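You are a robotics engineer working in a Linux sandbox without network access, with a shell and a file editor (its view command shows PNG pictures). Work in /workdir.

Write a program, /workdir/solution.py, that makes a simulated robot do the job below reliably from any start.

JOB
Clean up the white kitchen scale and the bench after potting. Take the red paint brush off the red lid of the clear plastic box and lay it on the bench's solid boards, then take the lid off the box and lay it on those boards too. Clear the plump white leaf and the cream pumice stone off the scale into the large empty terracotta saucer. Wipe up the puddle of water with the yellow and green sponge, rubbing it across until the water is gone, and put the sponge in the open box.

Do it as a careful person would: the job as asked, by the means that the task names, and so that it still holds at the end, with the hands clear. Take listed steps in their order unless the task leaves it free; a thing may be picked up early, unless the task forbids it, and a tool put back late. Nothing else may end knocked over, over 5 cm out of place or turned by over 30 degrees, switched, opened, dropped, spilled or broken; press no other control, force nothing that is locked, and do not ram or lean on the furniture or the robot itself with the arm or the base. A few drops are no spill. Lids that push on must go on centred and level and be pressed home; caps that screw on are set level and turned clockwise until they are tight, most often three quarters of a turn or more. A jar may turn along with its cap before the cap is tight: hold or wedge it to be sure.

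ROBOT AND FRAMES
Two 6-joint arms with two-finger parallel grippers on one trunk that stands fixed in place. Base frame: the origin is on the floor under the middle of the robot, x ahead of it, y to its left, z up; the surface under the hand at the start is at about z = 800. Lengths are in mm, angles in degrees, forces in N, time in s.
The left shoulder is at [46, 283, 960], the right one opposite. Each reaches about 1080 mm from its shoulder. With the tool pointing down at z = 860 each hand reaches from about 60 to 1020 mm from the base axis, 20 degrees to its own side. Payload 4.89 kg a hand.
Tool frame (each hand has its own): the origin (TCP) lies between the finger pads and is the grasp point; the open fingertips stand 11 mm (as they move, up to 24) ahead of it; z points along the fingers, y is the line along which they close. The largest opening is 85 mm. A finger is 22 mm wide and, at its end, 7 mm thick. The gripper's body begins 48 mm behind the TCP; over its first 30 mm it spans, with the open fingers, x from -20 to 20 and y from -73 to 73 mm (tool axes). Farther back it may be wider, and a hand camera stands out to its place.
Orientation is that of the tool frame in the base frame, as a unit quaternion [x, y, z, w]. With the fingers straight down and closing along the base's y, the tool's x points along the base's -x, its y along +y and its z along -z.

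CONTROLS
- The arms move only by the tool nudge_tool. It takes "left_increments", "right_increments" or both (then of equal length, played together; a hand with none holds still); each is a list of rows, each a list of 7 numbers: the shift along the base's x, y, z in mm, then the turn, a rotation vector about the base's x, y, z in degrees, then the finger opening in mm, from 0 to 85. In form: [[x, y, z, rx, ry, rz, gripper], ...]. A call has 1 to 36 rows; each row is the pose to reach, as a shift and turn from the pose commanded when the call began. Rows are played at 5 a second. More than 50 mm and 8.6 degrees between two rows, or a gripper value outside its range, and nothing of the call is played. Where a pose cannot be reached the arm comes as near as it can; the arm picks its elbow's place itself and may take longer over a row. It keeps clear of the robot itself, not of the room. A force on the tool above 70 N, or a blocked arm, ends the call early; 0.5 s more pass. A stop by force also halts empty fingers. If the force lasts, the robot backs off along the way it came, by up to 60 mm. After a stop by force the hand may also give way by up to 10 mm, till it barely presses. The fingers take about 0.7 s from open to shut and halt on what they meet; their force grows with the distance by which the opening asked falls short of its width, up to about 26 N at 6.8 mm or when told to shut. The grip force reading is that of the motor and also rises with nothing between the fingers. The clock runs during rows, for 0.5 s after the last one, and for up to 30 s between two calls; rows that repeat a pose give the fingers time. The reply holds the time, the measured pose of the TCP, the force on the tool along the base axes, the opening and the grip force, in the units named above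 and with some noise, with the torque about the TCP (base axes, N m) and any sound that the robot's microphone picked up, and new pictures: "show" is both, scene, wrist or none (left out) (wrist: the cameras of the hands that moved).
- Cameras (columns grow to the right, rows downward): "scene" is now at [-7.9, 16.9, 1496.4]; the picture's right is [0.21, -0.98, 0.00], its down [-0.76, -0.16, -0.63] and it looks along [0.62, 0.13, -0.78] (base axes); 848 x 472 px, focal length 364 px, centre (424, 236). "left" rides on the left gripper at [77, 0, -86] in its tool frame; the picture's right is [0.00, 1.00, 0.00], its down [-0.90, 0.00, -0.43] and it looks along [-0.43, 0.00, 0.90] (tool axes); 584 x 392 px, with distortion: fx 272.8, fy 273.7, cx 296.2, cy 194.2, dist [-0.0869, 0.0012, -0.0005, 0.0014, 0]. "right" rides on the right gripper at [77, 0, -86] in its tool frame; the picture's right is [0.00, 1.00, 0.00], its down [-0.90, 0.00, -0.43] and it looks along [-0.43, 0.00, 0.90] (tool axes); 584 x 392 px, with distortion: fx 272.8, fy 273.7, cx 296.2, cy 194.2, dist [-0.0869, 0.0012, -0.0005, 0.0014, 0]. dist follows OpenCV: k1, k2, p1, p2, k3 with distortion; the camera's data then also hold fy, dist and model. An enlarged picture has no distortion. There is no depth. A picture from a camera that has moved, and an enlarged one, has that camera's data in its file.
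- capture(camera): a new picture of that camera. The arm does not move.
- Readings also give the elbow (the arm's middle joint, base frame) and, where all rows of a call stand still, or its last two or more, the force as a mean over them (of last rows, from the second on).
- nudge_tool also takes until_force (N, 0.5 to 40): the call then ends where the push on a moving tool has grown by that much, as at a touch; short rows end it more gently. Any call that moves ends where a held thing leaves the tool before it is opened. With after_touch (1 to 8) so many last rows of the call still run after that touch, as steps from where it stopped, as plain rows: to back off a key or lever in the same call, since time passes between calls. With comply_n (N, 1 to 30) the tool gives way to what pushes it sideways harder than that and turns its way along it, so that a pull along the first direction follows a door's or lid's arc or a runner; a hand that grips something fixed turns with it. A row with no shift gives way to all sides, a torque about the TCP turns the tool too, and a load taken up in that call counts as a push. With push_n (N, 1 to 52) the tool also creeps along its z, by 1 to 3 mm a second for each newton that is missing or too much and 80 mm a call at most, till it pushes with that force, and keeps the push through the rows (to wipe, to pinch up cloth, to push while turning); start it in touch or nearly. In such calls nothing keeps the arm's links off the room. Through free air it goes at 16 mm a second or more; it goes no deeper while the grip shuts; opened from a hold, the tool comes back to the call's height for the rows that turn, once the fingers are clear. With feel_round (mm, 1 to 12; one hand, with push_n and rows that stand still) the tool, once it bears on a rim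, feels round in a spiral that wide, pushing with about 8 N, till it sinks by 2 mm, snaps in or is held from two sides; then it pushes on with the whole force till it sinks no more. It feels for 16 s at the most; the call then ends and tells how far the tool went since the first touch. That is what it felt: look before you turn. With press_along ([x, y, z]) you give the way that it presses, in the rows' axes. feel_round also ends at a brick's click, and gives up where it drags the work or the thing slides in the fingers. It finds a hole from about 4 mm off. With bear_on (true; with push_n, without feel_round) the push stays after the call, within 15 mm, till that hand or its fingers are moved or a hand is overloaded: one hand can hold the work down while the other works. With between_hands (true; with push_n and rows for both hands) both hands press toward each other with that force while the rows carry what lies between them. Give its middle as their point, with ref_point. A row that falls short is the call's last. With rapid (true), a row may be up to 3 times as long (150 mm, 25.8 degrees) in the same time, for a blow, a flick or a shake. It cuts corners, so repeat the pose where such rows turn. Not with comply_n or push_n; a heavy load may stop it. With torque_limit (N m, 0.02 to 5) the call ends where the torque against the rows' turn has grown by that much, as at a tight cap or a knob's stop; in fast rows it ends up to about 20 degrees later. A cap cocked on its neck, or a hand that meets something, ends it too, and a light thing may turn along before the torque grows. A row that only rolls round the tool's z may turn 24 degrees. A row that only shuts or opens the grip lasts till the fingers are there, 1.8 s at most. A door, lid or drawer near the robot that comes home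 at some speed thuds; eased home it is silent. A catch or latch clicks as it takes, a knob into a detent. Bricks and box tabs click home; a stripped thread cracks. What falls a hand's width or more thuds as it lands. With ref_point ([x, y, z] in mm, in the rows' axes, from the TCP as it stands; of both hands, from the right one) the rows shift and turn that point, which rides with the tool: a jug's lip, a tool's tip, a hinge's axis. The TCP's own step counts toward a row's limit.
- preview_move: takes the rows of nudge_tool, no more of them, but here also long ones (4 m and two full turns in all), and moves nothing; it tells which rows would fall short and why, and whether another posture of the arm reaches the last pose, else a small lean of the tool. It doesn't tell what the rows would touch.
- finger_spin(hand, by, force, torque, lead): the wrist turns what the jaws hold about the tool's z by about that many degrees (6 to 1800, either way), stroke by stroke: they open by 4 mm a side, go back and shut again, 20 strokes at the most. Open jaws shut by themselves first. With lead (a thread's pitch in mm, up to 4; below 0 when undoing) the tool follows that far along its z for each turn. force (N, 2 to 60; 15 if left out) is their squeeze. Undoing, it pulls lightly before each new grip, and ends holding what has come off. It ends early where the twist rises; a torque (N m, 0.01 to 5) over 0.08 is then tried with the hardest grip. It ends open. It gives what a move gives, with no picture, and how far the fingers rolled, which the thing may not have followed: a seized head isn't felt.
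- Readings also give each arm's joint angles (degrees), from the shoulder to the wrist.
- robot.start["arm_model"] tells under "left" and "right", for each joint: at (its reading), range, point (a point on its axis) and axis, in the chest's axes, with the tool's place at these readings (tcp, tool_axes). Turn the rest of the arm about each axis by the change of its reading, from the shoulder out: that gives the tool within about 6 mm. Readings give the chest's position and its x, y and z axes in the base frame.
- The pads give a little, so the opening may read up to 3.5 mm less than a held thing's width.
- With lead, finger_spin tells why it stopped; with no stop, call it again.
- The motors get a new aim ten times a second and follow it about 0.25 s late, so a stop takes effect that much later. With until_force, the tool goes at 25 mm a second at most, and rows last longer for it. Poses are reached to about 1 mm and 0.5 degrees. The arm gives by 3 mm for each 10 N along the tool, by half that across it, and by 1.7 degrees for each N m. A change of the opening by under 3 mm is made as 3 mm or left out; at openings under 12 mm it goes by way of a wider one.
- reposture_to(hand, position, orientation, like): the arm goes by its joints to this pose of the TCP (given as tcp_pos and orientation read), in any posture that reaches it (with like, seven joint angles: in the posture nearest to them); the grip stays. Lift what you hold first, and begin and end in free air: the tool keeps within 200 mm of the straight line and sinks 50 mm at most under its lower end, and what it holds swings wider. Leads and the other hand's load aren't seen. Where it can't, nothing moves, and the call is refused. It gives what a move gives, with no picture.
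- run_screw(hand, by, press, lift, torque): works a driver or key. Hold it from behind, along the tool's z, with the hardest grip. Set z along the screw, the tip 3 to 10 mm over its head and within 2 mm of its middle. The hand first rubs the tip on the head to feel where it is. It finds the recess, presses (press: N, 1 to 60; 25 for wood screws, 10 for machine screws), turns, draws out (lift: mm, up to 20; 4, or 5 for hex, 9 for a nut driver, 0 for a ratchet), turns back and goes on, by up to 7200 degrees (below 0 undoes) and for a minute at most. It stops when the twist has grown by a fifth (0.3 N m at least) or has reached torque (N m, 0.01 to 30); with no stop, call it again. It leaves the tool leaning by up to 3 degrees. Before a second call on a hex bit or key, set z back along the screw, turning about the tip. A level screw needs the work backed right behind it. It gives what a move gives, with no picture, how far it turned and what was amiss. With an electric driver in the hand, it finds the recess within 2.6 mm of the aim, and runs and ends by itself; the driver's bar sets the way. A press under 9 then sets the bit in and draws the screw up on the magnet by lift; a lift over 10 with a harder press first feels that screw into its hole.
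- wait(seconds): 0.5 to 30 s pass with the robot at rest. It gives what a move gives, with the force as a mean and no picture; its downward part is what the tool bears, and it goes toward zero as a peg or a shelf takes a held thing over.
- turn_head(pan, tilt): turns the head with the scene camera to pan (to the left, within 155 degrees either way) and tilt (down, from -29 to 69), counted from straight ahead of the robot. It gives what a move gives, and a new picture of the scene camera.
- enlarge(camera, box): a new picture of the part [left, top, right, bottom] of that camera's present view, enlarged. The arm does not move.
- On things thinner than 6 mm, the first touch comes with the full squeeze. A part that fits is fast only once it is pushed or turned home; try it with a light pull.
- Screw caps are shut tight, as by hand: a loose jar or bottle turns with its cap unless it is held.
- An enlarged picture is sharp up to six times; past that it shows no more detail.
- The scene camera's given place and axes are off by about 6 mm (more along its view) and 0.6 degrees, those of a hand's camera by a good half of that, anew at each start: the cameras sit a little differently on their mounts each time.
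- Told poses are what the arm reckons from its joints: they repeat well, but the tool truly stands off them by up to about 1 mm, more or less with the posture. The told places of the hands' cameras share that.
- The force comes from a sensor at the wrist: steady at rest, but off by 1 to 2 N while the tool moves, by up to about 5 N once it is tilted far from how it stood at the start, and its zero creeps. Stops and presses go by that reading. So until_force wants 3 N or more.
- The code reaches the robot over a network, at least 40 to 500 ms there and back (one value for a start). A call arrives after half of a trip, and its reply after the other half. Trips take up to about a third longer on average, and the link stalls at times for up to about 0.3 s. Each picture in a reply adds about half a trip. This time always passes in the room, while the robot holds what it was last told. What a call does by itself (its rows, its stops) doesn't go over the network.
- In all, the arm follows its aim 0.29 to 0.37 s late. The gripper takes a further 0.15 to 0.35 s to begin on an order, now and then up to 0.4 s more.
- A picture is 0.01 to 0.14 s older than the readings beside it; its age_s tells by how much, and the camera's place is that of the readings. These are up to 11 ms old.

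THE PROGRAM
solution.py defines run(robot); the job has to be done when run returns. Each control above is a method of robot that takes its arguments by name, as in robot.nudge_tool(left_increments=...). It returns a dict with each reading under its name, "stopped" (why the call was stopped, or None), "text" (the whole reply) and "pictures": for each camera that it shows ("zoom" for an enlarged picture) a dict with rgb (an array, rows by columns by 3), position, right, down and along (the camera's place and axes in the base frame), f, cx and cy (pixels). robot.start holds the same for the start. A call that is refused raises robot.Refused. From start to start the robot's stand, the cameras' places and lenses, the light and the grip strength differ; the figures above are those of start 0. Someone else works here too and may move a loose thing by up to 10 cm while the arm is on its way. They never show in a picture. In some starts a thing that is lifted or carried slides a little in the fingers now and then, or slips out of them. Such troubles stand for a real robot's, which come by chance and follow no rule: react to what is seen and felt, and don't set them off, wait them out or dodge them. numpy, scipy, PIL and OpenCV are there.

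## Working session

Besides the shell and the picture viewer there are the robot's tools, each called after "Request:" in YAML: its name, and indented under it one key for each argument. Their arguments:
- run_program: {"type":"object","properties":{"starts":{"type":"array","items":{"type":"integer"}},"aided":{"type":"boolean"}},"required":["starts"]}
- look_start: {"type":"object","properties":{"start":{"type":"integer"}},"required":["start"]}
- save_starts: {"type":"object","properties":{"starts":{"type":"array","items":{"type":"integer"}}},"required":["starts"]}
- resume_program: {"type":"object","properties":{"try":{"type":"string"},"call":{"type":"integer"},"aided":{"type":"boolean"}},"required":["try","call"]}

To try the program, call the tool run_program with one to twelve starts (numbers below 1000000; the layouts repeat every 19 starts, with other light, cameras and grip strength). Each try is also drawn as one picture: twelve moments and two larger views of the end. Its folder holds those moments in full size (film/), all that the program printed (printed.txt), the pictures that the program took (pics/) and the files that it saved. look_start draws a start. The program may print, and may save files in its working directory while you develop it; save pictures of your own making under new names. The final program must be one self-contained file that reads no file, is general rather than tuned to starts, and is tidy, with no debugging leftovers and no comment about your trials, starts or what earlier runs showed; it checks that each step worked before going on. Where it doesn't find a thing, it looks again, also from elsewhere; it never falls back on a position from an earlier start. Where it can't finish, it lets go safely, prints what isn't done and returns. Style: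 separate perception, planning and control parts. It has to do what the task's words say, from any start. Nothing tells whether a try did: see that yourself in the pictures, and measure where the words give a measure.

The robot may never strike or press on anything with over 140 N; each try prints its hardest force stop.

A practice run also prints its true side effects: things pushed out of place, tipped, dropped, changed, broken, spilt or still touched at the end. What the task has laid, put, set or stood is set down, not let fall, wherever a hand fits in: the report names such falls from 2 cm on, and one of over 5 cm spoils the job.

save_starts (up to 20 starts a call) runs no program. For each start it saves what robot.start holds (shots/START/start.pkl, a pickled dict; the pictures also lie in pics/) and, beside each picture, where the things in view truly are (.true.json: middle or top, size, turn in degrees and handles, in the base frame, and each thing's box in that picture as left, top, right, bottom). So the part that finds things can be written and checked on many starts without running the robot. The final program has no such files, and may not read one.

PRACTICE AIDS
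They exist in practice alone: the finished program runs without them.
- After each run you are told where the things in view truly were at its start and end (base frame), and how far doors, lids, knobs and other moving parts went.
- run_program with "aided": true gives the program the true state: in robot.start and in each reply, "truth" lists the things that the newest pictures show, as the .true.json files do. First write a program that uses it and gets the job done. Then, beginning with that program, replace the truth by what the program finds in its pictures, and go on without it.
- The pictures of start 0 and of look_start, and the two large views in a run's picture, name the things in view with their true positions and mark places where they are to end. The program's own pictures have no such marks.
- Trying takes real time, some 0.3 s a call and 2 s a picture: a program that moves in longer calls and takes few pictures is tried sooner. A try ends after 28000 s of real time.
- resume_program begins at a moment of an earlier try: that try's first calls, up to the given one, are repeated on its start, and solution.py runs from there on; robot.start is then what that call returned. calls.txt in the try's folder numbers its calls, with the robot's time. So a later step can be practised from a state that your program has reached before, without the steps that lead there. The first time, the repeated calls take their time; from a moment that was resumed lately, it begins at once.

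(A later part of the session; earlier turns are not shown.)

```bash
cd /workdir && cat src/5_job.py; cat dev/wrap.py dev/mk.sh
```

```text
# ======================================================================================
# The job
# ======================================================================================

ATTEMPTS = 6
MOVED_AT_MOST = 130         # how far from its last place a thing is looked for in one view
LEANS = (0, 12, 24, 36)     # pitches that stretch the reach


class Job:
    def __init__(self, robot):
        self.robot = robot
        self.left, self.right = Arm(robot, "left"), Arm(robot, "right")
        self.things = {}        # shape -> where it was last seen or left
        self.puddle = None
        self.wiped = False

    # ---- Looking ---------------------------------------------------------------------

    def others(self, shape):
        return [thing for thing in self.things.values() if thing.shape is not shape]

    def survey(self, wanted=None):
        """Take rough places from the head's camera, turning it until what is wanted is seen."""
        for arm in (self.left, self.right):
            if not arm.load:
                arm.go_home()
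        shapes = [wanted] if wanted else [LID, SPONGE, SCALE, SAUCER]
        for pan in (0, -25, 25):
            view, middle = head_view(self.robot, pan), 720 * heading(pan)
            for shape in list(shapes):
                thing = locate(view, shape, [LID_ON_BOX if shape is LID else BENCH], middle, 450)
                if thing:
                    self.things[shape] = thing
                    shapes.remove(shape)
            if self.puddle is None and not self.wiped:
                self.puddle = find_puddle(view, middle, 450, self.things.values())
            if not shapes:
                break
        return not shapes

    def within_reach(self, arm, pose_at):
        """The first pose that the arm reaches as the tool leans more and more, or None."""
        return next((pose for pose in map(pose_at, LEANS) if arm.can_reach(pose)), None)

    def hover(self, arm, xy, reach, z=BENCH):
        """Bring the hand's camera over a place; False if that is out of reach."""
        pose = self.within_reach(arm, lambda pitch: aimed_at(xy, z, reach, 0.0, pitch))
        if pose:
            if not arm.load:
                arm.opening = 85.0
            arm.travel(pose.at(max(pose.position[2], BENCH + 125)))
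        return pose is not None

    def recognise(self, view, shape, near, radius=MOVED_AT_MOST):
        """Locate a thing in a view, at the height of what it lies on, and remember it."""
        if shape is LID:
            thing = locate(view, shape, [LID_ON_BOX, LID_ON_BENCH], near, radius)
        elif shape in (SCALE, SAUCER, BOX):
            thing = locate(view, shape, [BENCH], near, radius)
        else:
            supports = self.others(shape)
            heights = {BENCH, resting_height(near, supports)}
            thing = locate(view, shape, heights, near, radius)
            if thing and resting_height(thing.xy, supports) != thing.z:
                thing = locate(view, shape, [resting_height(thing.xy, supports)], thing.xy, 50)
        if thing:
            self.things[shape] = thing
        return thing

    def find(self, arm, shape, hint=None):
        """Look at a thing from above, searching the bench if it is not where it was."""
        reach = {LEAF: 130, STONE: 130, SCALE: 230}.get(shape, 190)
        for _ in range(2):
            last = self.things[shape].xy if shape in self.things else hint
            for place in search_places(last, arm.side, 0.9 * reach):
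                if not self.hover(arm, place, reach):
                    continue
                thing = self.recognise(arm.look(), shape, place)
                if thing and distance(thing.xy, place) > 40 and self.hover(arm, thing.xy, reach):
                    thing = self.recognise(arm.look(), shape, thing.xy, 50)
                if thing:
                    return thing
            if shape not in (LID, SPONGE, SCALE, SAUCER) or not self.survey(shape):
                break
        raise Setback(f"the {shape.name} was not found")

    def close_in(self, arm, thing, go_to):
        """Go to a thing and look again, until the look from there agrees with where it went."""
        for _ in range(5):
            go_to(thing)
            seen = self.recognise(arm.look(), thing.shape, thing.xy) or self.find(arm, thing.shape)
            period = thing.shape.period or 360
            seen = replace(seen, yaw=wrapped(seen.yaw, period, thing.yaw))
            if (distance(seen.xy, thing.xy) < 8 and distance(arm.pose.position[:2], seen.xy) < 120
                    and (abs(seen.yaw - thing.yaw) < 8 or thing.shape is STONE)):
                return seen
            thing = seen
        raise Setback(f"the {thing.shape.name} is seen at another place each time")

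    def spot_beside_box(self, thing, wish, nearest):
        """A thing's place on bare boards, at least `nearest` to the right of the box."""
        box = self.things[BOX]
        for extra in (0, 150):
            middle = box.xy + [0, -wish - extra]
            if self.hover(self.right, middle, 290):
                view = self.right.look()
                plan = Plan(view, middle, 330, BENCH, 3)
                hide_things(plan, view, self.others(thing.shape))
                offsets = plan.xy - box.xy
                allowed = (offsets[..., 1] < -nearest) & (np.abs(offsets[..., 0]) < 150)
                beside = box.xy + [10, -wish] + thing.xy - thing.outline().mean(axis=0)
                spot = free_spot(plan, thing, beside, allowed, 22)
                if spot is not None:
                    return replace(thing, xy=spot, z=LID_ON_BENCH if thing.shape is LID else BENCH)
        raise Setback(f"no free boards were found for the {thing.shape.name}")

    # ---- Handling --------------------------------------------------------------------

    def pick(self, arm, thing):
        """Close the fingers on a thing where it lies."""
        grip, name = GRIPS[thing.shape], thing.shape.name

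        def go_over(seen):
            arm.opening = grip.opening
            arm.travel(grip_pose(seen, -10).raised(50))

        thing = self.close_in(arm, thing, go_over)
        pose = grip_pose(thing, arm.pose.yaw)
        arm.move(pose.raised(45), step=10, settle=1)
        if thing.shape is LID:
            # One finger comes down on the lid's sunken middle, the other outside its rim.
            arm.move(pose.raised(14), step=10)
            if not arm.move(pose.raised(-8), step=1, touch=3):
                raise Setback("the fingers did not meet the lid")
            arm.move(arm.pose.raised(1.5))
        elif arm.move(pose, step=5, touch=4) and arm.pose.position[2] > pose.position[2] + 3:
            raise Setback(f"the fingers met something on the way to the {name}")
        arm.set_fingers(grip.squeeze)
        arm.load = thing
        if abs(arm.gap - grip.width) > 7:
            raise Setback(f"the fingers closed to {arm.gap:.0f} mm on the {name}")

    def carry(self, arm, goal, pitch=None):
        """Take the load to just over the goal, where the tool has the given pitch."""
        way = carry_way(arm.load, goal, self.others(goal.shape))
        pitches = np.linspace(arm.pose.pitch, arm.pose.pitch if pitch is None else pitch, len(way))
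        poses = [arm.pose]
        for load, lean in zip(way, pitches):
            poses.append(grip_pose(load, poses[-1].yaw, lean))
        arm.move(poses[1], step=8)
        arm.move(*poses[2:], step=CARRY, settle=2)
        arm.load = way[-1]
        if arm.gap < GRIPS[goal.shape].width - 7:
            arm.load = None
            raise Setback(f"the {goal.shape.name} has left the fingers")

    def set_down(self, arm, goal):
        """Lower the load until it bears and let go; returns how far over the goal it stopped."""
        pose = grip_pose(goal, arm.pose.yaw, arm.pose.pitch)
        arm.move(pose.at(min(arm.pose.position[2], pose.position[2] + 20)), step=10)
        arm.move(pose.raised(-8), step=CREEP, touch=3)
        height = arm.pose.position[2] - pose.position[2]
        self.things[goal.shape] = goal
        self.let_go(arm)
        return height

    def let_go(self, arm):
        arm.load = None
        arm.set_fingers(arm.gap + 14 if arm.opening < 20 else 70)
        arm.move(arm.pose.raised(50), step=10)

    def make_safe(self):
        """After a setback: set down what is held, note where that was, and park both hands."""
        for arm in (self.right, self.left):
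            tips = arm.pose.ahead(tip_lead(arm.gap))
            if arm.load:
                box = self.things.get(BOX)
                floor = box.top if box and box.covers(tips[:2], 10) else BENCH + 2
                try:
                    arm.move(arm.pose.raised(min(0, floor - tips[2])), step=3, touch=3)
                except Setback:
                    pass
                self.let_go(arm)
            elif arm.pose.pitch < -45:
                arm.set_fingers(85)
            arm.go_home()

    # ---- Steps -----------------------------------------------------------------------

    def find_lid(self):
        lid = self.find(self.right, LID)
        if lid.z == LID_ON_BOX:
            self.things[BOX] = Thing(BOX, lid.xy, lid.yaw, BENCH)
        return lid

    def lay_beside_box(self, spot):
        """Lay the right hand's load on its spot and check that it lies there."""
        self.carry(self.right, spot)
        height = self.set_down(self.right, spot)
        self.left.set_fingers(85)
        self.left.go_home()
        laid = self.find(self.right, spot.shape)
        if height > 11 or laid.z != spot.z or distance(laid.xy, spot.xy) > 22:
            raise Setback(f"the {spot.shape.name} does not lie flat on its spot")

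    def take_brush_off(self):
        lid = self.find_lid()
        brush = self.find(self.right, BRUSH, lid.xy)
        spot = self.spot_beside_box(brush, 260, 235)
        self.pick(self.right, brush)
        self.lay_beside_box(replace(spot, yaw=wrapped(spot.yaw, 360, self.right.load.yaw)))

    def hold_box(self, lid):
        """Hold the box by its near end: it is so light that it would rise with its lid."""
        way, hold = box_hold(lid)
        self.right.travel(Pose(at_height(lid.xy + [0, -200], BENCH + 200)))
        self.left.move(*way, settle=2)
        seen = locate(self.left.look(), LID, [LID_ON_BOX], lid.xy, MOVED_AT_MOST)
        if seen is None or distance(seen.xy, lid.xy) > 12:
            raise Setback("the box is no longer where it was")
        if self.left.move(hold, step=5, touch=4):
            raise Setback("the fingers met something on the way round the box")
        self.left.set_fingers(60)
        if self.left.gap < 70:
            raise Setback("the fingers missed the box")

    def take_lid_off(self):
        spot = self.spot_beside_box(self.things[LID], 140, 125)
        lid = self.find_lid()
        if lid.z == LID_ON_BOX:
            self.hold_box(lid)
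        self.pick(self.right, lid)
        if self.right.move(self.right.pose.raised(8), step=1, touch=35):
            raise Setback("the lid does not come off")
        self.right.load = replace(self.right.load, z=self.right.load.z + 8)
        self.lay_beside_box(spot)
        self.find(self.right, BOX)

    def clear_into_saucer(self, shape):
        arm = self.left
        self.right.go_home()
        scale = self.find(arm, SCALE)
        saucer = self.find(arm, SAUCER)
        thing = self.find(arm, shape, scale.point(20))
        if saucer.covers(thing.xy, -15):
            return
        for other in {LEAF, STONE} - set(self.things):
            self.recognise(arm.look(), other, thing.xy)
        self.pick(arm, thing)

        def goal_in(dish):
            occupants = [t for t in self.others(shape) if t.shape in (LEAF, STONE) and dish.covers(t.xy)]
            return replace(arm.load, xy=saucer_spot(dish, occupants), z=dish.z + FLOOR_THICKNESS,
                           yaw=arm.load.yaw - arm.pose.yaw)

        def go_over(dish):
            goal = goal_in(dish)
            pose = self.within_reach(arm, lambda pitch: grip_pose(goal, 0.0, pitch).raised(40))
            if pose is None:
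                raise Setback("the saucer is out of reach")
            self.carry(arm, goal, pose.pitch)

        self.set_down(arm, goal_in(self.close_in(arm, saucer, go_over)))
        if not self.find(arm, SAUCER).covers(self.find(arm, shape).xy, -15):
            raise Setback(f"the {shape.name} is not in the saucer")

    def take_sponge(self):
        if not self.right.load:
            self.left.go_home()
            self.pick(self.right, self.find(self.right, SPONGE))

    def look_for_puddle(self):
        last = self.puddle.xy if self.puddle else None
        for place in search_places(last, "right", 170):
            if self.hover(self.right, place, 200):
                view = self.right.look()
                for shape in (SCALE, SAUCER):
                    self.recognise(view, shape, self.things[shape].xy)
                puddle = find_puddle(view, place, MOVED_AT_MOST, self.things.values())
                if puddle:
                    return puddle
        raise Setback("the puddle was not found")

    def rub(self, puddle, axis):
        """Rub the sponge to and fro across a puddle."""
        arm = self.right
        for ends in wiping_strokes(puddle, self.others(SPONGE), axis):
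            start, end = (Thing(SPONGE, place, 0.0, BENCH) for place in ends)
            self.carry(arm, start, WIPING_PITCH)
            arm.move(grip_pose(start).raised(-6), step=2, touch=3.5)
            z = arm.pose.position[2] - 2
            arm.load = start
            arm.move(grip_pose(start).at(z))
            for place in (end, start) * 2:
                arm.move(grip_pose(place).at(z), step=12)
            self.things[SPONGE] = start

    def water_left(self):
        """Look at the puddle's place from the side, past the sponge in the hand."""
        arm, xy = self.right, self.puddle.xy
        for aside in (-125, -150):
            self.carry(arm, Thing(SPONGE, xy + [10, aside], 0.0, BENCH))
            arm.load = replace(arm.load, z=max(arm.load.z, BENCH + 65))
            arm.move(grip_pose(arm.load), grip_pose(arm.load, pitch=12), step=CARRY, settle=2)
            view = arm.look()
            if sample(view.open, view.project(at_height(self.puddle.cells, BENCH))).mean() > 0.97:
                return find_puddle(view, xy, 70, self.others(SPONGE))
        raise Setback("the puddle's place cannot be seen")

    def wipe_puddle(self):
        self.left.go_home()
        if not self.wiped:
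            self.puddle = self.look_for_puddle()
        self.take_sponge()
        water = self.puddle
        for axis in (1, 0, 1, 0):
            self.wiped = True
            self.rub(water, axis)
            water = self.water_left()
            if water is None:
                return
        raise Setback("there is still water")

    def sponge_in_box(self):
        sponge = self.find(self.right, SPONGE)
        box = self.recognise(self.right.look(), BOX, self.things[BOX].xy) or self.things[BOX]
        return all(box.covers(corner) for corner in sponge.outline())

    def stow_sponge(self):
        arm = self.right
        if not arm.load and self.sponge_in_box():
            return
        self.take_sponge()

        def go_over(box):
            arm.travel(replace(stowing_pose(box), position=at_height(box.point(10), box.top + 95)))

        box = self.close_in(arm, self.things[BOX], go_over)
        pose = stowing_pose(box)
        arm.move(pose.raised(70), step=10, settle=1)
        arm.move(pose, step=3, touch=3)
        self.things[SPONGE] = Thing(SPONGE, box.xy, box.yaw, BENCH + FLOOR_THICKNESS)
        arm.load = None
        arm.set_fingers(58)
        self.let_go(arm)
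        if not self.sponge_in_box():
            raise Setback("the sponge is not in the box")

    def prepare(self):
        self.survey()
        self.find(self.left, SCALE)
        self.left.go_home()

    def attempt(self, step):
        for _ in range(ATTEMPTS):
            try:
                return step()
            except (Setback, self.robot.Refused) as trouble:
                print(f"Setback: {trouble}.")
                self.make_safe()
        raise Unfinished


def run(robot):
    job = Job(robot)
    steps = [
        ("find the things on the bench", job.prepare),
        ("lay the brush on the boards", job.take_brush_off),
        ("lay the lid on the boards", job.take_lid_off),
        ("clear the leaf into the saucer", lambda: job.clear_into_saucer(LEAF)),
        ("clear the stone into the saucer", lambda: job.clear_into_saucer(STONE)),
        ("wipe up the puddle", job.wipe_puddle),
        ("put the sponge in the box", job.stow_sponge),
        ("take the hands clear", job.make_safe),
    ]
    for done, (_, step) in enumerate(steps):
        try:
            job.attempt(step)
        except (Unfinished, Setback, robot.Refused):
            print("Not done: " + "; ".join(name for name, _ in steps[done:]) + ".")
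            return
    print("The job is done.")


# ---- dev wrapper
import pickle as _pk, zlib as _zl, time as _tm, traceback as _tb
_run=run; _locate=locate; _fp=find_puddle; _LOG=open('log.txt','w'); _T={}; _DATA=[]
_N={'lid':'lid','box':'cuttings box','sponge':'sponge','scale':'kitchen scale','saucer':'pot saucer','leaf':'cocoon plant leaf','stone':'pumice stone','brush':'paint brush'}
def _log(*a): print(*a,file=_LOG,flush=True)
class _R:
    def __init__(s,r): s.r=r; s.start=r.start; s.Refused=r.Refused; s.n=0; s.note(r.start)
    def note(s,rep):
        for t in rep.get('truth') or []:
            n=t['name']
            if 'centre' not in t or (n=='lid' and t['size'][0]<100): continue
            if n in _T and n not in _N.values() and distance(_T[n]['centre'],t['centre'])>4: print('MOVED',n,_T[n]['centre'],t['centre'])
            if n in _T and distance(_T[n]['centre'],t['centre'])>4: _log('      true',n,_T[n]['centre'],'->',t['centre'],t.get('yaw'),t.get('tilt'))
            _T[n]=t
    def __getattr__(s,name):
        def f(**kw):
            s.n+=1
            rep=getattr(s.r,name)(**kw)
            ex=[x for x in rep['text'].split('\n') if not x.startswith(('clock','left_','right_','chest','head','left joints allow','right joints allow','truth'))]
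            ex=' | '.join(ex).replace("the force on the tool changed by as much as was asked; the commanded pose now lies on the row's line, as far along as the tool got","TOUCH")[:200]
            if name=='nudge_tool':
                h='left' if 'left_increments' in kw else 'right'
                _log(s.n,'t%.0f'%rep['clock'],h[0],len(kw[h+'_increments']),np.round(rep[h+'_tcp_pos']),'gap',rep[h+'_finger_gap'],'gf',rep[h+'_gripper_force'],'F',rep[h+'_force'],ex)
            elif name!='preview_move' or 'short' in ex[:40]: _log(s.n,name,ex[:60])
            s.note(rep); return rep
        return f
def locate(view,shape,heights,near,radius):
    t=_locate(view,shape,heights,near,radius); tr=_T.get(_N[shape.name]); e=''
    if t and tr:
        xy=np.array(tr['centre'][:2])+(31*heading(tr['yaw']) if shape is BRUSH else 0)
        e='err %s %.0f'%((t.xy-xy).round(1),wrapped(t.yaw-tr.get('yaw',0)+(90 if shape is SCALE else 0),shape.period or 1e-3))
    _log('   LOC',shape.name,'none' if t is None else '%s yaw %.0f z %.0f s %.2f'%(t.xy.round(),t.yaw,t.z,t.score),e)
    if not hasattr(view,'_id'):
        view._id=len(_DATA); _DATA.append(dict(lens=view.lens,eye=view.eye,open=view.open>0,off=(View(view.lens).tones-view.tones)[0,0],truth={k:dict(v) for k,v in _T.items()},calls=[]))
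    _DATA[view._id]['calls'].append((shape.name,list(heights),np.array(near),radius,t and (t.xy,t.yaw,t.z,t.score)))
    return t
def find_puddle(view,near,radius,things):
    p=_fp(view,near,radius,things); _log('   PUDDLE',p and (p.xy.round(),p.area)); return p
def run(robot):
    try: _run(_R(robot))
    finally: open('views.pkl.z','wb').write(_zl.compress(_pk.dumps(_DATA),1))
#!/bin/sh
cat /workdir/src/[1-5]_*.py > /workdir/solution.py
[ "$1" = dev ] && cat /workdir/dev/wrap.py >> /workdir/solution.py
python3 -m py_compile /workdir/solution.py; rm -rf /workdir/__pycache__
```

```bash
cd /workdir && ls runs/018_start6 runs/018_start6/film | head -60; cat runs/018_start6/log.txt | cut -c1-220 | head -90
```

```text
runs/018_start6:
calls.txt
film
film.png
log.txt
pics
printed.txt
solution.py
views.pkl.z

runs/018_start6/film:
00_0s.png
01_12s.png
02_25s.png
03_53s.png
04_66s.png
05_80s.png
06_86s.png
07_97s.png
08_116s.png
09_131s.png
10_151s.png
11_164s.png
1 t2 l 1 [ 547.  123. 1107.] gap 85.1 gf 0.0 F [0.2, -0.1, 0.0] 
2 t4 l 5 [ 480.  330. 1100.] gap 85.1 gf 0.1 F [0.5, -0.7, 0.5] 
3 t5 r 2 [ 500. -450. 1099.] gap 85.1 gf 0.1 F [-0.3, 0.2, 0.3] 
4 turn_head 
   LOC lid [ 651. -317.] yaw -0 z 851 s 0.64 err [  0.9 -17.1] -1
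   LOC sponge [ 667. -116.] yaw -1 z 800 s 0.83 err [ -2.8 -15.6] -1
   LOC scale [671. 105.] yaw -0 z 800 s 0.79 err [  0.8 -14.9] -0
   LOC saucer [880. 102.] yaw 0 z 800 s 0.80 err [ -9.7 -18.5] 0
   PUDDLE (array([ 850., -114.]), np.int64(2972))
6 t15 l 9 [ 670.  105. 1030.] gap 85.1 gf 0.3 F [-0.3, -0.4, 0.5] 
7 capture taken
   LOC scale [670. 120.] yaw 0 z 800 s 0.94 err [0.1 0.1] 0
8 t19 l 7 [ 479.  331. 1099.] gap 85.1 gf 0.0 F [-0.1, -0.1, 0.9] 
10 t22 r 8 [ 651. -317.  990.] gap 85.1 gf 0.0 F [-0.1, -0.1, 0.4] 
11 capture taken
   LOC lid [ 650. -300.] yaw 1 z 851 s 0.83 err [ 0.1 -0.2] -0
13 t26 r 3 [ 650. -300.  990.] gap 85.1 gf 0.1 F [0.1, -0.1, 0.3] 
14 capture taken
   LOC brush [ 698. -310.] yaw 12 z 868 s 0.77 err [ 0.7 -1.1] 1
16 t35 r 4 [ 698. -310.  990.] gap 85.1 gf 0.0 F [0.1, 0.5, 0.2] 
17 capture taken
   LOC brush [ 696. -311.] yaw 12 z 868 s 0.90 err [-1.8 -2.1] 1
19 t55 r 9 [ 650. -561. 1090.] gap 85.1 gf 0.1 F [-0.1, 0.5, -0.4] 
20 capture taken
21 t59 r 10 [ 696. -311.  944.] gap 58.5 gf 0.0 F [-0.2, 0.3, 0.1] 
22 capture taken
   LOC brush [ 697. -310.] yaw 11 z 868 s 0.82 err [ 0.1 -1.3] -0
23 t66 r 2 [ 698. -310.  939.] gap 58.5 gf 0.0 F [-0.3, 0.1, 0.3] 
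24 t69 r 9 [ 698. -310.  894.] gap 58.5 gf 0.1 F [0.0, 0.3, 0.4] 
25 t71 r 3 [ 698. -310.  894.] gap 38.5 gf 41.2 F [0.0, 0.4, 0.3] 
26 t72 r 3 [ 698. -310.  911.] gap 38.5 gf 41.8 F [0.0, 0.1, -0.5] 
      true paint brush [667.0, -316.0, 873.0] -> [667.0, -316.0, 889.0] 10.0 1
27 t77 r 19 [ 689. -554.  843.] gap 38.5 gf 41.9 F [-0.1, 0.6, -0.2] 
      true paint brush [667.0, -316.0, 889.0] -> [659.0, -560.0, 821.0] 11.0 1
28 t80 r 17 [ 690. -555.  828.] gap 38.5 gf 41.8 F [-0.6, 0.2, 0.7] stopped in row 12 (right hand): TOUCH
      true paint brush [659.0, -560.0, 821.0] -> [659.0, -560.0, 806.0] 11.0 1
29 t82 r 3 [ 690. -555.  828.] gap 53.3 gf 0.0 F [-0.1, 0.2, 0.1] 
30 t84 r 5 [ 690. -554.  878.] gap 53.3 gf 0.0 F [-0.4, 0.1, 0.0] 
31 t86 l 3 [ 480.  330. 1100.] gap 85.1 gf 0.2 F [-0.5, -0.4, 0.5] 
33 t88 r 5 [ 688. -553.  990.] gap 85.1 gf 0.2 F [-0.3, 0.5, 0.4] 
34 capture taken
   LOC brush [ 688. -557.] yaw 11 z 800 s 0.90 err [-1.8 -2.6] 0
36 t94 r 6 [ 650. -440. 1090.] gap 85.1 gf 0.1 F [-0.6, 0.5, 0.3] 
37 capture taken
39 t96 r 6 [ 650. -300.  990.] gap 85.1 gf 0.0 F [-0.2, 0.2, 0.0] 
40 capture taken
   LOC lid [ 650. -301.] yaw 1 z 851 s 0.94 err [ 0.3 -0.9] -0
41 t101 r 7 [ 650. -501. 1000.] gap 85.1 gf 0.1 F [-0.4, 0.9, -0.1] 
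42 t109 l 36 [ 500. -303.  900.] gap 85.1 gf 0.1 F [4.6, -0.6, 3.1] 
43 t110 l 4 [ 535. -302.  848.] gap 85.1 gf 0.0 F [4.2, -0.6, 3.2] 
44 capture taken
   LOC lid [ 651. -300.] yaw 1 z 851 s 0.63 err [ 1.  -0.3] -0
45 t116 l 14 [ 598. -302.  820.] gap 85.1 gf 0.2 F [3.5, -0.2, 3.0] 
46 t118 l 3 [ 598. -302.  820.] gap 77.3 gf 41.5 F [3.3, -0.5, 3.0] 
47 t120 r 7 [ 650. -343.  940.] gap 30.3 gf 0.1 F [-0.2, 0.6, 0.6] 
48 capture taken
   LOC lid [ 651. -300.] yaw 1 z 851 s 0.92 err [-0.4 -0.4] 0
49 t123 r 2 [ 651. -343.  935.] gap 30.3 gf 0.0 F [-0.5, 0.5, 0.3] 
50 t125 r 4 [ 651. -343.  904.] gap 30.3 gf 0.0 F [-0.6, 0.6, 0.5] 
51 t130 r 22 [ 652. -344.  887.] gap 30.3 gf 0.0 F [-0.5, 0.6, 0.4] stopped in row 20 (right hand): TOUCH
52 t131 r 1 [ 651. -344.  888.] gap 30.3 gf 0.0 F [-0.3, 0.6, 0.0] 
53 t133 r 3 [ 652. -344.  888.] gap 11.8 gf 41.6 F [0.0, 0.6, 0.6] 
54 t135 r 8 [ 651. -344.  896.] gap 11.8 gf 41.4 F [-0.3, 0.7, -0.5] heard: pop
      true lid [651.0, -301.0, 859.0] -> [651.0, -301.0, 867.0] 1.0 0
55 t137 r 4 [ 651. -343.  926.] gap 11.8 gf 42.2 F [-0.3, 0.4, -0.6] 
      true lid [651.0, -301.0, 867.0] -> [651.0, -301.0, 897.0] 1.0 0
56 t143 r 26 [ 701. -720.  864.] gap 11.8 gf 41.8 F [-0.7, 0.4, -0.4] 
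      true lid [651.0, -301.0, 897.0] -> [701.0, -677.0, 836.0] 1.0 0
57 t144 r 1 [ 701. -720.  863.] gap 11.8 gf 42.2 F [-0.8, 0.8, -0.4] 
58 t148 r 19 [ 701. -719.  847.] gap 11.8 gf 42.2 F [-0.4, 0.8, 0.4] stopped in row 14 (right hand): TOUCH
      true lid [701.0, -677.0, 835.0] -> [701.0, -677.0, 818.0] 1.0 0
59 t150 r 3 [ 701. -719.  847.] gap 25.9 gf 0.0 F [-0.4, 0.5, 0.1] 
      true lid [701.0, -677.0, 818.0] -> [700.0, -678.0, 813.0] 0.0 3
60 t151 r 5 [ 701. -719.  897.] gap 25.9 gf 0.0 F [-0.4, 0.4, 0.1] 
61 t153 l 3 [ 598. -302.  820.] gap 85.1 gf 0.1 F [3.7, -0.8, 3.4] 
62 t156 l 10 [ 517. -302.  857.] gap 85.1 gf 0.0 F [4.4, -0.4, 2.4] left hand out of reach, approached as far as the arm can: row 10 (row 10: the arm would meet the other arm; short by 11.0 mm and 0.0 degrees)
63 t158 r 4 [ 701. -719. 1001.] gap 25.9 gf 0.2 F [-0.6, 0.6, 0.0] 
64 t160 r 8 [ 500. -450. 1099.] gap 84.7 gf 0.1 F [-0.5, 0.3, -0.1] 
65 t162 l 3 [ 517. -302.  857.] gap 85.1 gf 0.1 F [3.7, -0.5, 2.6] 
66 t164 l 10 [ 477. -303.  877.] gap 85.1 gf 0.0 F [4.3, -0.7, 2.8] left hand out of reach, approached as far as the arm can: row 5 (row 5: the arm would meet the other arm; short by 5.0 mm and 0.0 degrees)
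```

```bash
cd /workdir && cat dev/kin.py dev/t8.py dev/base.py dev/m.py; ls dev viz | head -120
```

```text
import pickle, numpy as np, sys
sys.path.insert(0,'dev')
from lib import *
S=pickle.load(open('shots/0/start.pkl','rb'))
IDX=[0,1,3,4,5,6]
def fk(h,q):
    m=S['arm_model'][h]; Rm=np.eye(3); t=np.zeros(3); P=[];A=[]
    for k,i in enumerate(IDX):
        p=np.array(m['point'][i]); a=np.array(m['axis'][i]); a=a/np.linalg.norm(a)
        P.append(Rm@p+t+[0,0,960]); A.append(Rm@a)
        Rk=R.from_rotvec(a*np.radians(q[k]-m['at'][i])).as_matrix()
        t=Rm@(p-Rk@p)+t; Rm=Rm@Rk
    return Rm@np.array(m['tcp'])+t+[0,0,960], R.from_matrix(Rm@np.array(m['tool_axes']).T),np.array(P),np.array(A)
def ik(h,q,p,r):
    q=np.array(q,float)
    for _ in range(40):
        x,Rr,P,A=fk(h,q); e=np.r_[p-x,(r*Rr.inv()).as_rotvec()*200]
        if np.linalg.norm(e)<.05: return q,0
        J=np.vstack([np.cross(A,x-P).T,A.T*200]); dq=J.T@np.linalg.solve(J@J.T+25*np.eye(6),e); q+=np.degrees(dq*min(1,.2/np.abs(dq).max()))
    return q,np.linalg.norm(e)
def q0(h): return np.array(S['arm_model'][h]['at'])[IDX]
def path(h,wps,q=None,verbose=True):
    q=q0(h) if q is None else q
    for p,r in wps:
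        x,Rr,_,_=fk(h,q); p=np.array(p,float); rv=(r*Rr.inv()).as_rotvec(); lo=q.copy();hi=q.copy()
        for k in range(1,21):
            q,e=ik(h,q,x+(p-x)*k/20,R.from_rotvec(rv*k/20)*Rr); lo=np.minimum(lo,q);hi=np.maximum(hi,q)
        if verbose: print(h,p,'q',q.round(0),'err',round(e,1),'elbow',fk(h,q)[2][2].round(0),'w1',fk(h,q)[2][3].round(0),'w2',fk(h,q)[2][4].round(0))
    return q
if __name__=='__main__':
    flip=R.from_euler('z',180,degrees=True)
    for y,x in ((-200,595),(-300,595),(-250,645),(-400,595),(-370,665)):
        path('left',[([520,y+150,1000],rot(90)),([520,y+100,1000],rot(180)),([x-60,y,950],rot(0,70)*flip),([x,y,823],rot(0,70)*flip)]); print()
import sys; sys.path.insert(0,'dev')
from kin import *
def P(c,d,z): return [c[0]-d,c[1],z]
for c in ((650,-200),(650,-300),(650,-400),(750,-300),(720,-370),(800,-250),(620,-100),(700,-350)):
    q=path('left',[([480,330,1100],rot(0)),([520,c[1]+200,1000],rot(-90)),(P(c,150,1000),rot(-170)),(P(c,150,900),rot(-180,-65)),(P(c,115,848),rot(-180,-65))],verbose=False)
    q,e=ik('left',q,np.array(P(c,52,820.)),rot(-180,-65)); print(c,q.round(),round(e,1), 'w1',fk('left',q)[2][3].round(),'w2',fk('left',q)[2][4].round())
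print(S['arm_model']['left']['range'])
import pickle, zlib
import numpy as np
from scipy.spatial.transform import Rotation as R
DOWN=R.from_quat([0,1,0,0])
def rot(yaw=0,pitch=0): return R.from_euler('ZY',[yaw,-pitch],degrees=True)*DOWN
def ext(g): return float(np.interp(g,[0,20,40,60,85],[24.5,24.6,22.8,19.4,11.3]))
def u(yaw): return np.array([np.cos(np.radians(yaw)),np.sin(np.radians(yaw)),0])
T={}; LOG=[]
class B:
    def __init__(s,r): s.r=r; s.last=r.start; s.note(r.start,'start')
    def note(s,rep,tag):
        tr=rep.get('truth') or []
        for t in tr:
            n=t['name']
            if 'centre' not in t or (n=='lid' and t['size'][0]<100): continue
            if n in T and np.linalg.norm(np.subtract(T[n]['centre'],t['centre']))>4 and n!='sponge': print('   moved',tag,rep.get('clock'),n,T[n]['centre'],'->',t['centre'],T[n].get('yaw'),t.get('yaw'),t.get('tilt'))
            T[n]=t
        for k,p in (rep.get('pictures') or {}).items():
            LOG.append(dict(tag=tag,cam=k,pic=p,truth={n:dict(t) for n,t in T.items()},read={k:v for k,v in s.last.items() if k.startswith(('left_','right_'))}))
    def call(s,name,tag='',**kw):
        rep=getattr(s.r,name)(**kw)
        if 'left_tcp_pos' in rep: s.last=rep
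        s.note(rep,tag)
        ex=[x for x in rep['text'].split('\n') if not x.startswith(('clock','left_','right_','chest','head','left joints allow','right joints allow','truth')) and 'as much as was asked' not in x]
        if name=='nudge_tool' and ex: print('   !!',tag,rep.get('clock'),ex)
        return rep
class Arm:
    def __init__(s,b,h):
        s.b=b;s.h=h;s.p=s.meas();s.R=R.from_quat(b.last[h+'_orientation']);s.yaw=0;s.pitch=0;s.g=85
    def meas(s): return np.array(s.b.last[s.h+'_tcp_pos'],float)
    def gap(s): return s.b.last[s.h+'_finger_gap'],s.b.last[s.h+'_gripper_force']
    def go(s,p=None,yaw=None,pitch=None,g=None,step=45,hold=0,tag='',**kw):
        p=s.p if p is None else np.array(p,float); yaw=s.yaw if yaw is None else yaw; pitch=s.pitch if pitch is None else pitch
        if g is not None: s.g=g
        n=int(min(36-hold,max(1,np.ceil(np.linalg.norm(p-s.p)/step),np.ceil(np.hypot(yaw-s.yaw,pitch-s.pitch)/7.5))))
        rows=[[*map(float,(p-s.p)*k/n),*map(float,(rot(s.yaw+(yaw-s.yaw)*k/n,s.pitch+(pitch-s.pitch)*k/n)*s.R.inv()).as_rotvec(degrees=True)),s.g] for k in range(1,n+1)]
        rep=s.b.call('nudge_tool',tag,**{s.h+'_increments':rows+[rows[-1]]*hold},**kw)
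        s.p=p;s.yaw=yaw;s.pitch=pitch;s.R=rot(yaw,pitch)
        if rep['stopped'] or np.linalg.norm(s.meas()-p)>3: s.p=s.meas(); s.R=R.from_quat(rep[s.h+'_orientation'])
        return rep
    def by(s,d,**kw): return s.go(s.p+d,**kw)
    def grip(s,g,**kw):
        s.go(g=g,hold=2,**kw); print('grip',s.h,g,s.gap(),s.meas())
    def look(s,tag): s.b.call('capture',tag,camera=s.h)
    def zoom(s,tag,box): s.b.call('enlarge',tag,camera=s.h,box=box)
def C(n,z): return np.array([*T[n]['centre'][:2],z],float)
import sys, cv2, numpy as np
# usage: m.py out cols width files...
out=sys.argv[1]; cols=int(sys.argv[2]); W=int(sys.argv[3]); fs=sys.argv[4:]
ims=[]
for f in fs:
    im=cv2.imread(f); h=int(im.shape[0]*W/im.shape[1]); im=cv2.resize(im,(W,h),interpolation=cv2.INTER_AREA if W<im.shape[1] else cv2.INTER_CUBIC)
    cv2.putText(im,'/'.join(f.split('/')[-3:]).replace('pics/','')[-34:],(4,14),0,0.45,(0,0,255),1); ims.append(im)
rows=[]
for k in range(0,len(ims),cols):
    r=ims[k:k+cols]; H=max(i.shape[0] for i in r)
    r=[np.pad(i,((0,H-i.shape[0]),(0,0),(0,0))) for i in r]
    while len(r)<cols: r.append(r[0]*0)
    rows.append(np.hstack(r))
cv2.imwrite(out,np.vstack(rows))
dev:
base.py
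collect.py
data.py
e1.py
e2.py
e3.py
e4.py
e5.py
e6.py
e7.py
e8.py
kin.py
lib.py
m.py
meas.py
mk.sh
mont.py
off.py
sheet.py
summ.py
t1.py
t2.py
t3.py
t4.py
t5.py
t6.py
t7.py
t8.py
vis.py
wrap.py

viz:
a.png
b.png
scenes0.png
scenes1.png
scenes2.png
t5.txt
```

```bash
cd /workdir && ls runs/018_start6/pics | head -40; cat runs/018_start6/calls.txt | sed -n 30,45p | cut -c1-150
```

```text
000_left.json
000_left.png
000_right.json
000_right.png
000_scene.json
000_scene.png
004_scene.json
004_scene.png
008_left.json
008_left.png
013_right.json
013_right.png
017_right.json
017_right.png
021_right.json
021_right.png
025_right.json
025_right.png
028_right.json
028_right.png
044_right.json
044_right.png
048_right.json
048_right.png
051_right.json
051_right.png
057_left.json
057_left.png
062_right.json
062_right.png
30 84.4 s nudge_tool
31 85.8 s nudge_tool
32 86.1 s preview_move
33 88.0 s nudge_tool
34 88.2 s capture
35 91.7 s preview_move
36 93.7 s nudge_tool
37 94.0 s capture
38 94.5 s preview_move
39 96.5 s nudge_tool
40 96.8 s capture
41 100.8 s nudge_tool
42 108.9 s nudge_tool
43 110.5 s nudge_tool
44 110.8 s capture
45 115.9 s nudge_tool
```

```bash
cd /workdir && python3 dev/m.py viz/a.png 2 700 runs/018_start6/pics/004_scene.png runs/018_start6/pics/025_right.png runs/018_start6/pics/044_right.png runs/018_start6/pics/048_right.png
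```

```text
(no output)
```

View /workdir/viz/a.png

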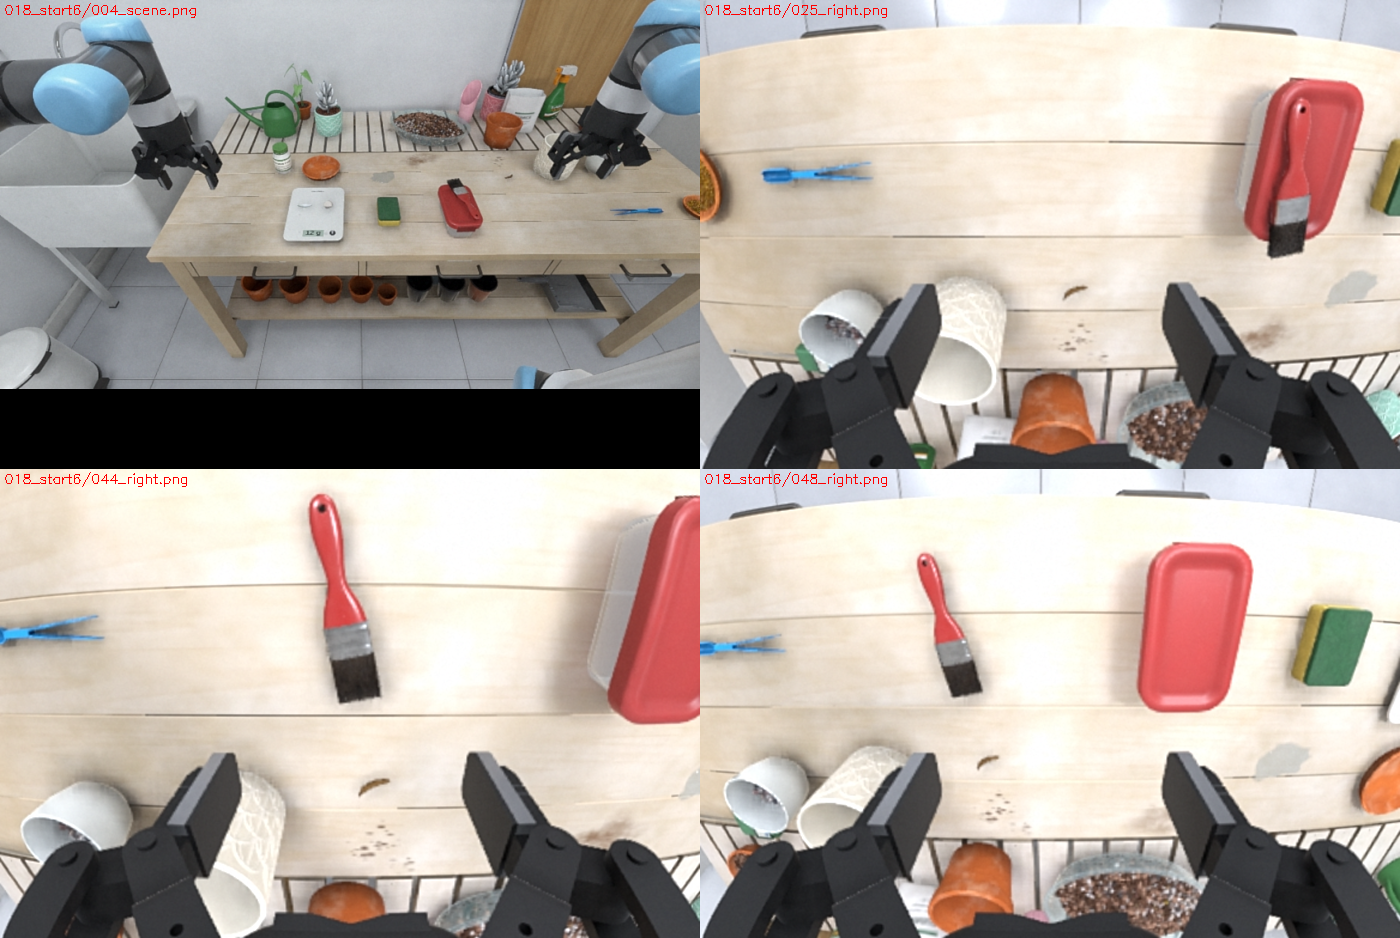

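```bash
cd /workdir && for s in 2 3 7; do echo == $s; tail -n 14 runs/018_start$s/log.txt | cut -c1-260; done; grep -h "true" runs/018_start3/log.txt | cut -c1-120
```

```text
== 2
91 t214 l 2 [909. 120. 851.] gap 9.9 gf 34.8 F [-0.5, -0.7, 0.0] 
      true cocoon plant leaf [907.0, 120.0, 839.0] -> [909.0, 120.0, 830.0] 0.0 5
92 t217 l 19 [909. 120. 832.] gap 9.9 gf 35.1 F [-0.5, -0.1, 0.5] stopped in row 15 (left hand): TOUCH
      true cocoon plant leaf [909.0, 120.0, 830.0] -> [909.0, 120.0, 811.0] 0.0 5
93 t219 l 3 [909. 120. 832.] gap 23.9 gf 0.0 F [-0.6, 0.2, 0.0] 
94 t221 l 5 [908. 119. 882.] gap 23.9 gf 0.1 F [-0.6, -0.1, -0.6] 
96 t223 l 5 [889. 120. 989.] gap 85.1 gf 0.1 F [-0.1, -0.5, -0.8] 
97 capture taken
   LOC saucer [888. 120.] yaw 0 z 800 s 0.85 err [-1.7  0. ] 0
99 t226 l 4 [908. 120. 930.] gap 85.1 gf 0.1 F [-0.1, -0.3, 0.0] 
100 capture taken
   LOC leaf [907. 122.] yaw -1 z 804 s 0.85 err [-1.7 -0. ] -1
102 t234 l 9 [908. 120. 930.] gap 85.1 gf 0.1 F [-0.4, -0.2, -0.4] left hand out of reach, approached as far as the arm can: row 1 (row 1: joint 3 at its end (1 is at the shoulder); short by 20.0 mm and 0.0 degrees)
103 t235 l 3 [906. 120. 941.] gap 85.1 gf 0.1 F [-0.1, -0.1, -0.4] left hand out of reach, approached as far as the arm can: row 1 (row 1: joint 3 at its end (1 is at the shoulder); short by 24.0 mm and 0.0 degrees)
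== 3
125 t273 l 19 [914. 175. 832.] gap 27.9 gf 36.5 F [0.5, 0.6, 0.2] stopped in row 16 (left hand): TOUCH
      true pumice stone [917.0, 176.0, 835.0] -> [916.0, 176.0, 816.0] -90.0 27
126 t274 l 3 [914. 175. 832.] gap 42.5 gf 0.1 F [0.3, 0.6, 0.2] 
127 t276 l 5 [915. 175. 881.] gap 42.5 gf 0.0 F [0.6, 0.4, -0.5] 
128 preview_move left hand would fall short: row 1 (row 1: joint 3 at its end
130 t278 l 5 [901. 171. 986.] gap 85.1 gf 0.1 F [-0.4, 0.6, 0.1] 
131 capture taken
   LOC saucer [939. 171.] yaw 0 z 800 s 0.83 err [-1.   1.1] 0
133 t281 l 4 [914. 176. 929.] gap 85.1 gf 0.2 F [0.5, 0.2, 0.6] 
134 capture taken
   LOC stone [916. 175.] yaw 18 z 800 s 0.87 err [-1.  -0.9] 17
   LOC stone [914. 175.] yaw 20 z 804 s 0.87 err [-2.9 -1. ] 19
135 t284 l 2 [913. 176. 967.] gap 85.1 gf 0.1 F [0.8, -0.5, 0.2] left hand out of reach, approached as far as the arm can: row 2 (row 2: joint 3 at its end (1 is at the shoulder); short by 33.0 mm and 0.0 degrees)
136 t285 l 2 [911. 176. 978.] gap 85.1 gf 0.1 F [0.6, 0.2, 0.0] left hand out of reach, approached as far as the arm can: row 1 (row 1: joint 3 at its end (1 is at the shoulder); short by 23.0 mm and 0.0 degrees)
== 7
128 t257 l 19 [914. 168. 832.] gap 27.6 gf 27.4 F [-0.3, -0.3, 1.2] stopped in row 15 (left hand): TOUCH
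      true pumice stone [916.0, 169.0, 835.0] -> [915.0, 168.0, 816.0] -105.0 25
129 t259 l 3 [914. 168. 832.] gap 41.3 gf 0.0 F [-0.6, -0.4, 0.5] 
130 t261 l 5 [914. 168. 881.] gap 41.3 gf 0.0 F [-0.8, -0.2, -0.3] 
131 preview_move left hand would fall short: row 1 (row 1: joint 3 at its end
133 t262 l 5 [901. 171. 986.] gap 85.0 gf 0.1 F [-0.4, 0.4, -0.3] 
134 capture taken
   LOC saucer [941. 170.] yaw 0 z 800 s 0.84 err [ 0.5 -0.1] 0
136 t265 l 4 [914. 168. 930.] gap 85.0 gf 0.0 F [-0.5, 0.0, 0.7] 
137 capture taken
   LOC stone [916. 168.] yaw -2 z 800 s 0.88 err [ 0.8 -0.9] 13
   LOC stone [914. 169.] yaw 15 z 804 s 0.88 err [-1.4 -0.4] 30
138 t268 l 2 [914. 169. 966.] gap 85.0 gf 0.1 F [0.1, -0.5, 0.2] left hand out of reach, approached as far as the arm can: row 2 (row 2: joint 3 at its end (1 is at the shoulder); short by 34.0 mm and 0.0 degrees)
139 t268 l 2 [911. 169. 976.] gap 85.0 gf 0.1 F [-0.8, 0.2, 0.4] left hand out of reach, approached as far as the arm can: row 1 (row 1: joint 3 at its end (1 is at the shoulder); short by 23.0 mm and 0.0 degrees)
      true paint brush [717.0, -265.0, 872.0] -> [717.0, -265.0, 890.0] 11.0 1
      true paint brush [717.0, -265.0, 890.0] -> [709.0, -509.0, 822.0] 11.0 1
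      true paint brush [709.0, -509.0, 822.0] -> [709.0, -509.0, 806.0] 11.0 1
      true lid [700.0, -249.0, 859.0] -> [700.0, -249.0, 867.0] 1.0 0
      true lid [700.0, -249.0, 867.0] -> [700.0, -249.0, 896.0] 1.0 0
      true lid [700.0, -249.0, 896.0] -> [709.0, -390.0, 835.0] 1.0 0
      true lid [709.0, -390.0, 834.0] -> [708.0, -390.0, 818.0] 1.0 0
      true lid [708.0, -390.0, 818.0] -> [707.0, -392.0, 813.0] 0.0 3
      true cocoon plant leaf [740.0, 204.0, 824.0] -> [740.0, 204.0, 839.0] -84.0 62
      true cocoon plant leaf [740.0, 204.0, 839.0] -> [957.0, 171.0, 839.0] 0.0 63
      true cocoon plant leaf [957.0, 171.0, 839.0] -> [958.0, 171.0, 829.0] 0.0 63
      true cocoon plant leaf [958.0, 171.0, 829.0] -> [958.0, 170.0, 814.0] 0.0 63
      true cocoon plant leaf [958.0, 170.0, 814.0] -> [959.0, 167.0, 810.0] 0.0 30
      true pumice stone [742.0, 133.0, 829.0] -> [742.0, 133.0, 845.0] -89.0 27
      true pumice stone [742.0, 133.0, 845.0] -> [917.0, 177.0, 844.0] -90.0 27
      true pumice stone [917.0, 177.0, 844.0] -> [917.0, 176.0, 835.0] -90.0 27
      true pumice stone [917.0, 176.0, 835.0] -> [916.0, 176.0, 816.0] -90.0 27
```

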